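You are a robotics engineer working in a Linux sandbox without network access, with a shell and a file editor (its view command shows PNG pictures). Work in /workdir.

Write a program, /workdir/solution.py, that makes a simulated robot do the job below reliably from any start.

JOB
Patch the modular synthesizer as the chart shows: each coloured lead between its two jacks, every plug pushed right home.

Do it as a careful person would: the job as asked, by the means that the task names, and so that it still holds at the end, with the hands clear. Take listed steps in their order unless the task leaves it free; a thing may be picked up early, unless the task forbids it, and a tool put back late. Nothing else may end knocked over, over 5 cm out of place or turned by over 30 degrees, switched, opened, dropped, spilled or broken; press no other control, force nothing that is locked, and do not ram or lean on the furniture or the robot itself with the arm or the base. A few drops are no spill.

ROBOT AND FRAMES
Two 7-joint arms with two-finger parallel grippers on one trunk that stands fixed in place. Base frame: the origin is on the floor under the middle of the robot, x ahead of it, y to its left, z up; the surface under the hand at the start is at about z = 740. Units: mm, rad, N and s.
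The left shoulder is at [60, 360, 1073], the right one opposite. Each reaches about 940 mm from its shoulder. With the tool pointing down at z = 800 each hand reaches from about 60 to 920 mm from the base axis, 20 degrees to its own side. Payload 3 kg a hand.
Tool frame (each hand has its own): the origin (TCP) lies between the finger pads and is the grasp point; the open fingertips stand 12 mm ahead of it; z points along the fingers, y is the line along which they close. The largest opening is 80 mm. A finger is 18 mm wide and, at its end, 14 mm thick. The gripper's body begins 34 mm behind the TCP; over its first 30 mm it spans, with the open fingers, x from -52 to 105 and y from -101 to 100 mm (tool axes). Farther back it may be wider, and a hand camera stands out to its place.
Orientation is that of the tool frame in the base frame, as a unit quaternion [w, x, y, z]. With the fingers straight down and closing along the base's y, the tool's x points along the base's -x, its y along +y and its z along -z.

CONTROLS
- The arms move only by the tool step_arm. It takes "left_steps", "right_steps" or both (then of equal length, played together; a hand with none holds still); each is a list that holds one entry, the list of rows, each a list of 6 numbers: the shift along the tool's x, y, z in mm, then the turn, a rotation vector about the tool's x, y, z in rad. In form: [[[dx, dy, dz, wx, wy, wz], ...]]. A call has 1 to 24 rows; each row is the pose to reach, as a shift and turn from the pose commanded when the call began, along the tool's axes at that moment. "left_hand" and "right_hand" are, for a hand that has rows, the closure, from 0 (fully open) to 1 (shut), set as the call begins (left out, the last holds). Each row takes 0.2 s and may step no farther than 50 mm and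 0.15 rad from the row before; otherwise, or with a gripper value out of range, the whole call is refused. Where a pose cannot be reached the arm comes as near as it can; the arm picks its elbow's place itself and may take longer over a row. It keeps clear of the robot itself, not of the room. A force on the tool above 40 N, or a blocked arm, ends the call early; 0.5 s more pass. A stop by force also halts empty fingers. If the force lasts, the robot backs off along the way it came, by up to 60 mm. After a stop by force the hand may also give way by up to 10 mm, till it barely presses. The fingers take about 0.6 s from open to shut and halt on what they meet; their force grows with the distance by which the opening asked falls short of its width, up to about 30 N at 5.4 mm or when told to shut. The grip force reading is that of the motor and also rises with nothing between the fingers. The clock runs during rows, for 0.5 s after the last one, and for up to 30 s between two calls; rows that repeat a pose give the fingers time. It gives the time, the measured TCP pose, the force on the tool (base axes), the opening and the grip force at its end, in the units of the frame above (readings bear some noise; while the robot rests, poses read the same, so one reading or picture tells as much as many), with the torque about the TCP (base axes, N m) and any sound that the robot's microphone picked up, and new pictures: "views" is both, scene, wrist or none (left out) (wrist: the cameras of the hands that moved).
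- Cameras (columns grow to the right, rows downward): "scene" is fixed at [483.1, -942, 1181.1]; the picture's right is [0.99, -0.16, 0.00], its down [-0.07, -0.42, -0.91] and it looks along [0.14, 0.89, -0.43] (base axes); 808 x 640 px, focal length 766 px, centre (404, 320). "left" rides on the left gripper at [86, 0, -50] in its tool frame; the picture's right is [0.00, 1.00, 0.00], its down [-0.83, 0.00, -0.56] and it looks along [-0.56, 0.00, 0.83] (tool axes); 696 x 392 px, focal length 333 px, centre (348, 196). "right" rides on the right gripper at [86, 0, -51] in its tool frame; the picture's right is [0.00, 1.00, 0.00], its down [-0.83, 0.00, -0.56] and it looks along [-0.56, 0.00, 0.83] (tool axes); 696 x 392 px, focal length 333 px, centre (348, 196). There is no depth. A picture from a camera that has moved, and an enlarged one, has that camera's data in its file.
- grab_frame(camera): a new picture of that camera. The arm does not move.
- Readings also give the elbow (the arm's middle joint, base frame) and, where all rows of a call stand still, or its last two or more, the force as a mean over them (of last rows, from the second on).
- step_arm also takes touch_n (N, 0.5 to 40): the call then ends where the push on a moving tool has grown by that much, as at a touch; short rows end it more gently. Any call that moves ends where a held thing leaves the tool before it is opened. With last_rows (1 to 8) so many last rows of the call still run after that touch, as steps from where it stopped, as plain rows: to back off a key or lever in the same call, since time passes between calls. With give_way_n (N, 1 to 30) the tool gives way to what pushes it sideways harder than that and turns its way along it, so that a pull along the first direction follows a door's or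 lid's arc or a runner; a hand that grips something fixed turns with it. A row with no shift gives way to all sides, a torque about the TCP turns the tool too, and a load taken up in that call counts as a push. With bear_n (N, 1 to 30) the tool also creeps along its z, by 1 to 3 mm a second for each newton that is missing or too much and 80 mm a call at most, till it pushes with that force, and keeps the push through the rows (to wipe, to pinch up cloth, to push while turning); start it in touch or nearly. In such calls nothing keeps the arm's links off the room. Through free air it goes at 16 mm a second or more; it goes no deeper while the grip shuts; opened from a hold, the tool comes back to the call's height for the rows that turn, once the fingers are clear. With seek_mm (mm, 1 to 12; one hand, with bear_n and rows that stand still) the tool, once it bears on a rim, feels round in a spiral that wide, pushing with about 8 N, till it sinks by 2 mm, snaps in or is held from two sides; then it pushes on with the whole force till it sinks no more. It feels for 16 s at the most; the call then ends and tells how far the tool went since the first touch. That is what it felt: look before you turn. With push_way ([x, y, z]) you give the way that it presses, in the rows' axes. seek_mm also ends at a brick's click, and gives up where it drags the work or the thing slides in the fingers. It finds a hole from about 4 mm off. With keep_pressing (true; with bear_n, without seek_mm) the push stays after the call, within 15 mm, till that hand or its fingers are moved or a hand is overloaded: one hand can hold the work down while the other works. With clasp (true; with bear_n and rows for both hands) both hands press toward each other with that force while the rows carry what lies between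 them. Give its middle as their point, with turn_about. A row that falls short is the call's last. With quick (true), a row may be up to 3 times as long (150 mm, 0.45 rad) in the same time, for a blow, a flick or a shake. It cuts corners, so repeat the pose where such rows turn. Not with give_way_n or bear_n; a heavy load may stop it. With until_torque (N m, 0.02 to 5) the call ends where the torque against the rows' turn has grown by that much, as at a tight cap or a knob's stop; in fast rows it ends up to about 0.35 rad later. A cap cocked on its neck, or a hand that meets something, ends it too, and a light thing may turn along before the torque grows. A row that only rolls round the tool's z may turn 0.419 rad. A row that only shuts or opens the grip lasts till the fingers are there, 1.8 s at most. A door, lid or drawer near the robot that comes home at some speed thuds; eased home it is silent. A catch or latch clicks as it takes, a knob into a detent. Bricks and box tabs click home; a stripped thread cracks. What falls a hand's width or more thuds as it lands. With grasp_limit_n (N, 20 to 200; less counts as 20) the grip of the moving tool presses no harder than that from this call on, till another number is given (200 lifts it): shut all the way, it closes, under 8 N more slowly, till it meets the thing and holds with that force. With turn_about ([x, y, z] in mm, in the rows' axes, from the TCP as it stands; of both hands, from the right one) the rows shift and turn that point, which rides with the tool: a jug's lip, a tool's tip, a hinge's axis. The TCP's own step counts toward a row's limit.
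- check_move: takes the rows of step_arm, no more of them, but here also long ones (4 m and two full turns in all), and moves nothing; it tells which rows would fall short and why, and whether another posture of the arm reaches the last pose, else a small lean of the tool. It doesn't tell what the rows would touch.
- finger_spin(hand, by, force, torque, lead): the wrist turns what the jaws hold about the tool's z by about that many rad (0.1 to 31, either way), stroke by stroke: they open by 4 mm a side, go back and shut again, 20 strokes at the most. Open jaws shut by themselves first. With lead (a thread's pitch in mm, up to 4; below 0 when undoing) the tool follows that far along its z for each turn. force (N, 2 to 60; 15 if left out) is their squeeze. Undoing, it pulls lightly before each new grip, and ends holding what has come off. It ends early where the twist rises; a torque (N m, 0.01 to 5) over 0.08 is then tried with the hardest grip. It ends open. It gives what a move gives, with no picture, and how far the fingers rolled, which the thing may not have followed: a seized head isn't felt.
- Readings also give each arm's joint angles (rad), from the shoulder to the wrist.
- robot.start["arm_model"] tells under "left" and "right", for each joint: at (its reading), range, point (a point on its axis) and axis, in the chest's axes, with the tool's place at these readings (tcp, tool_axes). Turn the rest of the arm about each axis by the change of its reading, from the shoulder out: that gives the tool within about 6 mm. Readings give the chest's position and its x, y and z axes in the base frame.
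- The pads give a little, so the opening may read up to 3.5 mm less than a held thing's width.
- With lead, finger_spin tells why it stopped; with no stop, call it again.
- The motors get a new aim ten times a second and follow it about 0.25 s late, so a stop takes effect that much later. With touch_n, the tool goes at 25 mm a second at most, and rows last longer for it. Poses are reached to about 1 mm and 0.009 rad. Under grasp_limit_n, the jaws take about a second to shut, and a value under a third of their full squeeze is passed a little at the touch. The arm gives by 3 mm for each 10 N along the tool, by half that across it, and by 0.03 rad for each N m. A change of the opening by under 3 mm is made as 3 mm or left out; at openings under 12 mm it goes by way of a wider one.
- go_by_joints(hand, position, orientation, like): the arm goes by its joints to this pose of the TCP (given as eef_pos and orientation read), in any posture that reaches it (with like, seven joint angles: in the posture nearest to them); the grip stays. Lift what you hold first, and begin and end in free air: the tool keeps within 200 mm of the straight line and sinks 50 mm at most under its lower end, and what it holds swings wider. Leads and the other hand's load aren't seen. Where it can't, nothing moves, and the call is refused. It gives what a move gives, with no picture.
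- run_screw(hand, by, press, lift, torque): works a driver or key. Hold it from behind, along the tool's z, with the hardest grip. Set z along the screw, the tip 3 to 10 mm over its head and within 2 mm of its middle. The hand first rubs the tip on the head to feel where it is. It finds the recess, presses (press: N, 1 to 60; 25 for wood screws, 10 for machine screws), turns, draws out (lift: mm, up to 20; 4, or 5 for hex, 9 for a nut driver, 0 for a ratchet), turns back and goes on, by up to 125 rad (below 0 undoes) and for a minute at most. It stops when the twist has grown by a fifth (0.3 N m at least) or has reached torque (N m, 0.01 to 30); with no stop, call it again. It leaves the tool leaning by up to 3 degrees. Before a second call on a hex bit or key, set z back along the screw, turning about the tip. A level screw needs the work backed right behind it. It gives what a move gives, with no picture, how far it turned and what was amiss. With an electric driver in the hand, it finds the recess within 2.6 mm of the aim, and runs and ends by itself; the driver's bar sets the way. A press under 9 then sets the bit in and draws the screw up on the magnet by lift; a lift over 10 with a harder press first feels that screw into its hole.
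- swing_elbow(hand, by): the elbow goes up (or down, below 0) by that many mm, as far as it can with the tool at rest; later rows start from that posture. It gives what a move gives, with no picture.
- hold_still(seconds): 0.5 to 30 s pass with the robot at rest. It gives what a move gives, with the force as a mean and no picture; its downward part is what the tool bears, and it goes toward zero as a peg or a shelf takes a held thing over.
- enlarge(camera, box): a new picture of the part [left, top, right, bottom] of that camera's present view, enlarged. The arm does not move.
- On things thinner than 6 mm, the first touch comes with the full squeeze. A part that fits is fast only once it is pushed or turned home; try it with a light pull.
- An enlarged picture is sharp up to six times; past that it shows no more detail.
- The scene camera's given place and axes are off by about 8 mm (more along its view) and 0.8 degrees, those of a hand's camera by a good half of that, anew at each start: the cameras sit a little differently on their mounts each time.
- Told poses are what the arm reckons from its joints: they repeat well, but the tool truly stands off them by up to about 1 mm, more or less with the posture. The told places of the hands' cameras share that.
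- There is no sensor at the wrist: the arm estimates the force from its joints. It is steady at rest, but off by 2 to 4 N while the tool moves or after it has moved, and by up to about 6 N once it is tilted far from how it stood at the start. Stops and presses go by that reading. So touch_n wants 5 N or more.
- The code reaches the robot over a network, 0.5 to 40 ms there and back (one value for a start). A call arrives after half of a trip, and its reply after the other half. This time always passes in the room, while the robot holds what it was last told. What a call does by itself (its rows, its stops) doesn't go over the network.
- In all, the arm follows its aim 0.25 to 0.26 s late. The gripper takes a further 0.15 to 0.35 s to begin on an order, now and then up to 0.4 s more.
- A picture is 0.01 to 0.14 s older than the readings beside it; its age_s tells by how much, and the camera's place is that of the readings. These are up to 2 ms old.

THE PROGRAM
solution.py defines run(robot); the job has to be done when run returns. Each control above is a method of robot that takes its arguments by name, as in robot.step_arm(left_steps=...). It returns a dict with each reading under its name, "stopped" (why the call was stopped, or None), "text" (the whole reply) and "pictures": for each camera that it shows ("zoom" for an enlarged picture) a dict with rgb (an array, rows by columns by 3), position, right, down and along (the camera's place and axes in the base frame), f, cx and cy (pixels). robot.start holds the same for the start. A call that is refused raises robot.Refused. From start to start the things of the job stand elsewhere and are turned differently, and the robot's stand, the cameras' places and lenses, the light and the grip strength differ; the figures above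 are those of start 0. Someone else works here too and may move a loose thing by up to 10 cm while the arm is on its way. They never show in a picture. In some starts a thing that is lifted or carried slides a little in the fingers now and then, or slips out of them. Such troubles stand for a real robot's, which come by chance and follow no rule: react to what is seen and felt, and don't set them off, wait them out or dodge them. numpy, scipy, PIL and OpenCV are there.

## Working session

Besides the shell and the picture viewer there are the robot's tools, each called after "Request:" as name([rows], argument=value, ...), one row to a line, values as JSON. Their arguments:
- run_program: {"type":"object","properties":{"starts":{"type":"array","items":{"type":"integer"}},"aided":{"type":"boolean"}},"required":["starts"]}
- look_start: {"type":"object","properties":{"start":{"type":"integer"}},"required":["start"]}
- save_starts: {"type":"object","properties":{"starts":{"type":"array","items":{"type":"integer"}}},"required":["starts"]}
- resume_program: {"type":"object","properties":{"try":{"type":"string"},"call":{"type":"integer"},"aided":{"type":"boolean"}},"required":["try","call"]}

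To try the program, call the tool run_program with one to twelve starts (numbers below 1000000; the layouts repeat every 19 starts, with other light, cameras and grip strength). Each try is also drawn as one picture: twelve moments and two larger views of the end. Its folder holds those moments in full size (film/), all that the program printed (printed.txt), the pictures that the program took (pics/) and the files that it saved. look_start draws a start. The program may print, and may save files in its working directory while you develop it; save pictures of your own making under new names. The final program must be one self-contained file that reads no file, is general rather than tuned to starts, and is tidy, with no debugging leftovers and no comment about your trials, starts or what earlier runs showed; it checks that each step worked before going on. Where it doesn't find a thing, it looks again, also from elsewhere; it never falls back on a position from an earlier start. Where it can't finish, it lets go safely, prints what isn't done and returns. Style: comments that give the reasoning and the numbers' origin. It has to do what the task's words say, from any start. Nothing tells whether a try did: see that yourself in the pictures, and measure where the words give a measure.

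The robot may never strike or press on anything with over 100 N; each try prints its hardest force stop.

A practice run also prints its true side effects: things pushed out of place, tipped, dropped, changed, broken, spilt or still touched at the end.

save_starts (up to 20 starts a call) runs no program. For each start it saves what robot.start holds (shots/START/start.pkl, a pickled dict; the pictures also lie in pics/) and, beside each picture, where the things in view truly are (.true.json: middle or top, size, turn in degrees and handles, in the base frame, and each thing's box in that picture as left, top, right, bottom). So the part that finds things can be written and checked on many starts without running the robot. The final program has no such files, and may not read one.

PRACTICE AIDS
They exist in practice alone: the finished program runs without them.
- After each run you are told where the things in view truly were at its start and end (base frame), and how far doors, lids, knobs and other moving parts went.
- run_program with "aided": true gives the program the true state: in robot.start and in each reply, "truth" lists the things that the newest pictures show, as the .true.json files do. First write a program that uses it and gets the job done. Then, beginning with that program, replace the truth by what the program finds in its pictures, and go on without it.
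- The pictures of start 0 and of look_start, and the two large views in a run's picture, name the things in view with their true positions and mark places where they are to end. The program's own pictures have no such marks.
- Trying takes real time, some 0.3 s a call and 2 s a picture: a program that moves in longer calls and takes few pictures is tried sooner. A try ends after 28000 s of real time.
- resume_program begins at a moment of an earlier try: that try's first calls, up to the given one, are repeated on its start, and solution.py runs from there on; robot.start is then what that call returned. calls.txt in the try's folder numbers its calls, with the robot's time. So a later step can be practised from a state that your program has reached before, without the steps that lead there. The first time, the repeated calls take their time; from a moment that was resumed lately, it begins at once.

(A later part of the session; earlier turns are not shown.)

```bash
cd /workdir; cat src/g_scene.py src/b_view.py dev/dbg.py dev/tl.py dev/x2.py dev/build.sh
```

```text
# ---------------------------------------------------------------------------- the loose leads

class Scene:
    """What views from above show of the leads: the places each covers, and its lying plugs."""

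    def __init__(self, views, panel, begun):
        self.views, self.panel, self.begun = views, panel, begun
        self.on_table, self.on_panel, self._plugs = {}, {}, {}
        for colour in HUES:
            low, high = [], []
            for view in views:
                pixels = np.argwhere(view.mask(colour))[:, ::-1]
                rays = np.array([view.on_plane(pixels, z) for z in
                                 np.linspace(panel.table + CORD_RADIUS, panel.z + CORD_RADIUS, 6)])
                gaps = panel.distance(rays)
                low.append(rays[0][(gaps.min(0) > 3) & panel.in_work_area(rays[0])])
                high.append(rays[-1][gaps[-1] < -16])  # inside the cheeks, which are brown
            self.on_table[colour], self.on_panel[colour] = np.vstack(low), np.vstack(high)

    def plugs(self, colour):
        """The lead's plugs that lie on the table or the panel, each from the view that fits best."""
        if colour not in self._plugs:
            found = [plug for view in self.views for plug in find_plugs(view, colour, self.panel.table)
                     if self.panel.distance(plug.front) > 0 and self.panel.in_work_area(plug.front)]
            if self.lies_on_panel(colour):
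                found += [plug for view in self.views for plug in find_plugs(view, colour, self.panel.z)
                          if self.panel.distance(plug.front) < -16 and plug.match > 0.75]
            self._plugs[colour] = []
            for plug in sorted(found, key=lambda plug: -plug.match):
                if all(np.linalg.norm(plug.middle - known.middle) > 18 for known in self._plugs[colour]):
                    self._plugs[colour].append(plug)
        return self._plugs[colour][:2]

    def lies_on_panel(self, colour):
        return colour not in self.begun and len(self.on_panel[colour]) > 100  # pixels: 30 mm of cord

    def room(self, colour, points):
        """How near the other leads come to the points; more than 40 mm counts as 40."""
        others = np.vstack([self.on_table[other] for other in HUES if other != colour])
        if len(others) < 5:
            return 40.0
        # The fifth nearest, since single pixels may be grain.
        return min(cKDTree(others[:, :2]).query(np.atleast_2d(points)[:, :2], 5)[0][:, -1].min(), 40.0)

    def pinned(self, colour):
        """Whether the lead comes so close to the case that it may run on underneath."""
        return (self.panel.distance(self.on_table[colour]) < 12).sum() > 3


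def find_wall(view, z):
    """The y at which the table ends on the left; a wall stands there, within the elbow's reach."""
    points = grid((380, 620), (470, 700), z, 2.0)
    profile = np.median(view.sample(view.brightness(), points), axis=0)
    profile = profile[view.inside(points, 2).all(0)]
    steps = np.abs(profile[4:] - profile[:-4])
    return points[0, steps.argmax() + 2 if steps.max() > 0.1 else len(profile) - 1, 1]


def cord_near(points, point):
    """The middle and the way of the stretch of cord within 12 mm of point, or None."""
    near = points[np.linalg.norm(points - point, axis=1) < 12]
    if len(near) < 12:
        return None
    _, spread, ways = np.linalg.svd(near - near.mean(0), full_matrices=False)
    return (near.mean(0), ways[0]) if spread[0] > 1.8 * spread[1] else None


class Grasp:
    """Fingers straight down round a point of a lead; way is where the camera's side then points.

    A skew turns the hand away from that. It needs a wider opening, and the closing jaws then turn
    the lead into line. On a plug, back tells how far behind its front face the point is.
    """

    def __init__(self, hand, point, way, skew, back=None):
        self.hand, self.skew, self.back, self.on_plug = hand, skew, back, back is not None
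        self.point, self.way = np.array(point, float), unit(at_height(way, 0))
        self.axes = upright(heading(-self.way) + skew)
        self.opening = 20 + 22 * np.tan(np.radians(abs(skew)))
        self.top = point[2] - (BODY_RADIUS if self.on_plug else CORD_RADIUS)
        self.place = at_height(point, self.top + FINGERTIP)

    def moved_to(self, plug):
        """The same grasp on a plug as newly seen."""
        point = at_height(plug.front - self.back * plug.way, self.point[2])
        return Grasp(self.hand, point, plug.way * np.sign(plug.way @ self.way), self.skew, self.back)

    def footprint(self):
        half = self.opening / 2 + 14
        return self.place + grid((-9, 10), (-half, half + 1), 0, 3).reshape(-1, 3) @ self.axes.T


# ---------------------------------------------------------------------------- pictures

class View:
    """A picture of a hand's camera, with the camera's place corrected by its mounting error."""

    def __init__(self, picture, hand, tool, mount, gain, solids=()):
        self.rgb = np.asarray(picture["rgb"]).astype(np.float32) / np.float32(gain)
        self.f = picture["f"]
        self.centre = np.array([picture["cx"], picture["cy"]]) - 0.5  # in array indices
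        self.told_place = np.array(picture["position"], float)
        self.told_axes = np.array([picture[k] for k in ("right", "down", "along")], float).T
        self.hand, self.tool, self.solids = hand, tool, solids
        self.remount(mount)
        self._colours = None

    def remount(self, mount):
        """mount: the camera's shift (mm) and turn (rad) from its told place, in tool axes."""
        axes = self.tool[1]
        self.place = self.told_place + axes @ mount[:3]
        self.axes = from_rotvec(axes @ mount[3:]) @ self.told_axes

    def project(self, points):
        local = (np.asarray(points, float) - self.place) @ self.axes
        return self.centre + self.f * local[..., :2] / np.maximum(local[..., 2:], 1.0)

    def ray(self, pixels):
        local = (np.asarray(pixels, float) - self.centre) / self.f
        return np.concatenate([local, np.ones_like(local[..., :1])], -1) @ self.axes.T

    def on_plane(self, pixels, z):
        ray = self.ray(pixels)
        return self.place + ray * (z - self.place[2]) / np.minimum(ray[..., 2:], -1e-3)

    def inside(self, points, margin=0):
        pixels = self.project(points)
        return np.all((pixels >= margin) & (pixels < np.array(self.rgb.shape[1::-1]) - margin), -1)

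    def shows(self, points):
        """Which points are in the picture and not behind one of the solids (the hands)."""
        shown = self.inside(points, 3)
        for place, axes, low, high in self.solids:
            eye = (self.place - place) @ axes
            way = (points - place) @ axes - eye
            way = np.where(np.abs(way) < 1e-6, 1e-6, way)
            near, far = np.sort([(low - eye) / way, (high - eye) / way], axis=0)
            shown &= np.maximum(near.max(-1), 0.1) > np.minimum(far.min(-1), 1.0)
        return shown

    def sample(self, image, points, outside=0.0):
        """The values of an image of this view at the points' pixels."""
        pixels = np.clip(self.project(points), -9, 9999).astype(np.float32)
        rows = pixels if pixels.ndim == 3 else pixels.reshape(-1, 1, 2)
        values = cv2.remap(image, rows, None, cv2.INTER_LINEAR, borderValue=float(outside))
        return values.reshape(pixels.shape[:-1])

    def brightness(self):
        return np.log(self.rgb.mean(2) + 8.0)

    def mask(self, colour=None):
        """1 where the picture shows this lead colour (any of them if None), else 0."""
        if self._colours is None:
            rgb = cv2.GaussianBlur(self.rgb, (0, 0), 0.6)
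            hue = cv2.cvtColor(rgb, cv2.COLOR_RGB2HSV)[..., 0]
            off = np.abs(wrap(hue[..., None] - np.float32(list(HUES.values()))))
            # Leads are 0.5 to 0.85 saturated; half of that marks their edge. The 12 keeps the
            # grain of dark parts from passing as colour.
            strength = np.ptp(rgb, axis=2) / (rgb.max(2) + 12.0)
            needed = np.float32([0.42, 0.45, 0.42, 0.27, 0.33, 0.25])[off.argmin(2)]
            self._colours = np.where((strength > needed) & (off.min(2) < 25), off.argmin(2), -1)
        if colour is None:
            return np.float32(self._colours >= 0)
        return np.float32(self._colours == list(HUES).index(colour))


def white_balance(rgb):
    """Table and panel fill most of a picture from above, and they are nearly grey."""
    pixels = np.asarray(rgb, float).reshape(-1, 3)
    pixels = pixels[pixels.mean(1) >= np.median(pixels.mean(1))]
    return np.median(pixels / np.maximum(pixels.mean(1, keepdims=True), 1.0), axis=0)


def grid(x_range, y_range, z, step=1.0):
    x, y = np.meshgrid(np.arange(*x_range, step), np.arange(*y_range, step), indexing="ij")
    return np.stack([x, y, np.full_like(x, z, float)], -1)


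def circle(count):
    angles = np.arange(count) * 2 * np.pi / count
    return np.stack([np.cos(angles), np.sin(angles), np.zeros(count)], -1)


# ============================================================================ development only
import pickle, time, traceback
np.set_printoptions(precision=1, suppress=True, linewidth=250, legacy="1.25")
_count = itertools.count()
_view, _call, _run = Arms.view, Arms.call, run
_log = open("log.txt", "w")
def log(*a): print(*a, file=_log, flush=True)
def _dbg_view(self, hand, picture):
    v = _view(self, hand, picture)
    v.n = next(_count)
    p = dict(picture); p["rgb"] = cv2.imencode(".jpg", np.asarray(p["rgb"]), [cv2.IMWRITE_JPEG_QUALITY, 98, cv2.IMWRITE_JPEG_SAMPLING_FACTOR, cv2.IMWRITE_JPEG_SAMPLING_FACTOR_444])[1]
    who = [f.name for f in traceback.extract_stack()[:-1] if f.name not in ("look", "enlarge", "<listcomp>", "look_from")][-1]
    job = globals().get("_job")
    pickle.dump(dict(picture=p, hand=hand, tool=v.tool, mount=self.mount[hand], gain=self.gain[hand], solids=v.solids,
                     panel=job and job.panel and (job.panel.origin, job.panel.yaw), colour=job and job.colour,
                     truth=self.state.get("truth"), who=who, call=getattr(self, "calls", 0)), open(f"v{v.n:03d}.pkl", "wb"))
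    log(f"    v{v.n:03d} {hand} {who} f={v.f:.0f}")
    return v
def _dbg_call(self, control, **kw):
    self.calls = getattr(self, "calls", 0) + 1
    r = _call(self, control, **kw)
    if control not in ("grab_frame", "enlarge"):
        who = [f.name for f in traceback.extract_stack()[:-1] if f.name not in ("go", "move", "step", "grip")][-1]
        opts = {k: (round(v, 2) if isinstance(v, float) else v) for k, v in kw.items() if not k.endswith("_steps") and k not in ("push_way", "like", "position", "orientation")}
        heard = [l for l in r["text"].split("\n") if l.startswith("heard") or "since the first touch" in l]
        for h in HANDS:
            if h + "_steps" in kw or kw.get("hand") == h:
                log(f"    c{self.calls} t={r['time_s']} {who} {h[0].upper()} p={np.array(r[h+'_eef_pos'])} F={np.array(r[h+'_wrist_force'])} op={r[h+'_opening']}"
                    f" q={np.array(r[h+'_joint angles'])} ey={r[h+'_elbow'][1]:.0f} {opts or ''} {heard or ''} {(r['stopped'] or '')[:130]}")
    return r
Arms.view, Arms.call = _dbg_view, _dbg_call
def snap(tag=""):
    p = _job.arms.call("grab_frame", camera="scene")["pictures"]["scene"]
    cv2.imwrite(f"s{_job.arms.calls:04d}_{tag}.jpg", np.asarray(p["rgb"])[..., ::-1])
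def _after(name):
    f = getattr(Job, name)
    def g(self, *a, **k):
        r = f(self, *a, **k); snap(name); return r
    g.__name__ = name; setattr(Job, name, g)
_advance = Job.advance
class _Stop(BaseException): pass
def _dbg_advance(self, colours):
    self.rounds = getattr(self, "rounds", 0) + 1
    if self.rounds > MAX_ROUNDS: raise _Stop()
    pickle.dump(dict(panel=(self.panel.origin, self.panel.yaw), chart=self.chart, seated=self.seated, tries=self.tries, mount=self.arms.mount, gain=self.arms.gain),
                open(f"state{self.arms.calls:04d}.pkl", "wb"))
    log(f"== round {self.rounds} after call {self.arms.calls}, real {time.time() - _t0:.0f} s, cpu {time.process_time():.0f} s, seated {sorted(self.seated)}")
    return _advance(self, colours)
Job.advance = _dbg_advance
_init = Job.__init__
def _dbg_init(self, robot):
    global _job
    _init(self, robot); _job = self
Job.__init__ = _dbg_init
MAX_ROUNDS = 99
def run(robot):
    global _t0
    _t0 = time.time()
    try:
        _run(robot)
    except _Stop:
        pass
    except BaseException:
        log(traceback.format_exc()); print("CRASH", traceback.format_exc()[-300:])
    log("END seated", sorted(_job.seated), f"real {time.time() - _t0:.0f} s")
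    print("seated", len(_job.seated))
import pickle,glob,time,sys,os
src=''.join(open(f).read() for f in sorted(glob.glob('/workdir/src/[a-z]_*.py')))
open('/workdir/dev/_all.py','w').write(src)
sys.path.insert(0,'/workdir/dev')
from _all import *
np.set_printoptions(precision=2, suppress=True, linewidth=170)
def old(s,n,gain=None,mount=np.zeros(6)):
    p=pickle.load(open(f'/workdir/runs/008_start{s}/p{n:03d}.pkl','rb'))
    v=View(p,p['cam'],p['pose_'+p['cam']],mount,white_balance(p['rgb']) if gain is None else gain); v.truth=p['truth']; return v
def load(run,n):
    d=pickle.load(open(f'/workdir/runs/{run}/v{n:03d}.pkl','rb')); p=d['picture']; p['rgb']=cv2.imdecode(p['rgb'],1)
    v=View(p,d['hand'],d['tool'],d['mount'],d['gain'],d['solids']); v.truth=d['truth']; v.who=d['who']; v.raw=p['rgb']; v.n=n; v.call=d['call']; return v
def show(ims,cols=2,scale=1.0,out='/workdir/dev/m0.png'):
    L=[]
    for im in ims:
        if isinstance(im,View):
            t=f'{getattr(im,"n","")} {getattr(im,"who","")} {im.hand}'; im=np.clip(getattr(im,'draw',im.rgb),0,255).astype(np.uint8).copy()
            im=cv2.resize(im,None,fx=scale,fy=scale,interpolation=cv2.INTER_AREA); cv2.putText(im,t,(4,14),0,.45,(255,255,0),1,cv2.LINE_AA)
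        else: im=cv2.resize(np.clip(im,0,255).astype(np.uint8),None,fx=scale,fy=scale,interpolation=cv2.INTER_AREA)
        L.append(im)
    h=max(i.shape[0] for i in L); w=max(i.shape[1] for i in L); M=np.zeros((h*(-(-len(L)//cols)),w*cols,3),np.uint8)
    for k,i in enumerate(L): M[k//cols*h:k//cols*h+i.shape[0],k%cols*w:k%cols*w+i.shape[1]]=i
    cv2.imwrite(out,M[...,::-1])
def mark(v,pts,col=(255,255,255),r=1):
    if not hasattr(v,'draw'): v.draw=np.clip(v.rgb,0,255).astype(np.uint8).copy()
    for u in v.project(np.array(pts).reshape(-1,3)):
        if np.abs(u).max()<5000: cv2.circle(v.draw,(int(round(u[0])),int(round(u[1]))),r,col,-1 if r<3 else 1)
def markplug(v,p):
    pts,nr=outline(v.place,p); s=v.shows(pts+nr); mark(v,pts[s]); mark(v,pts[~s],(255,0,255)); mark(v,[p.tip],(0,255,255),2)
for _n in ("insert",): _after(_n)
#!/bin/bash
# build.sh [extra files]: solution.py = src + extras
cd /workdir; cat src/[a-z]_*.py > solution.py
for f in "$@"; do cat dev/$f.py >> solution.py; done
python3 -m py_compile solution.py && wc -l solution.py
```

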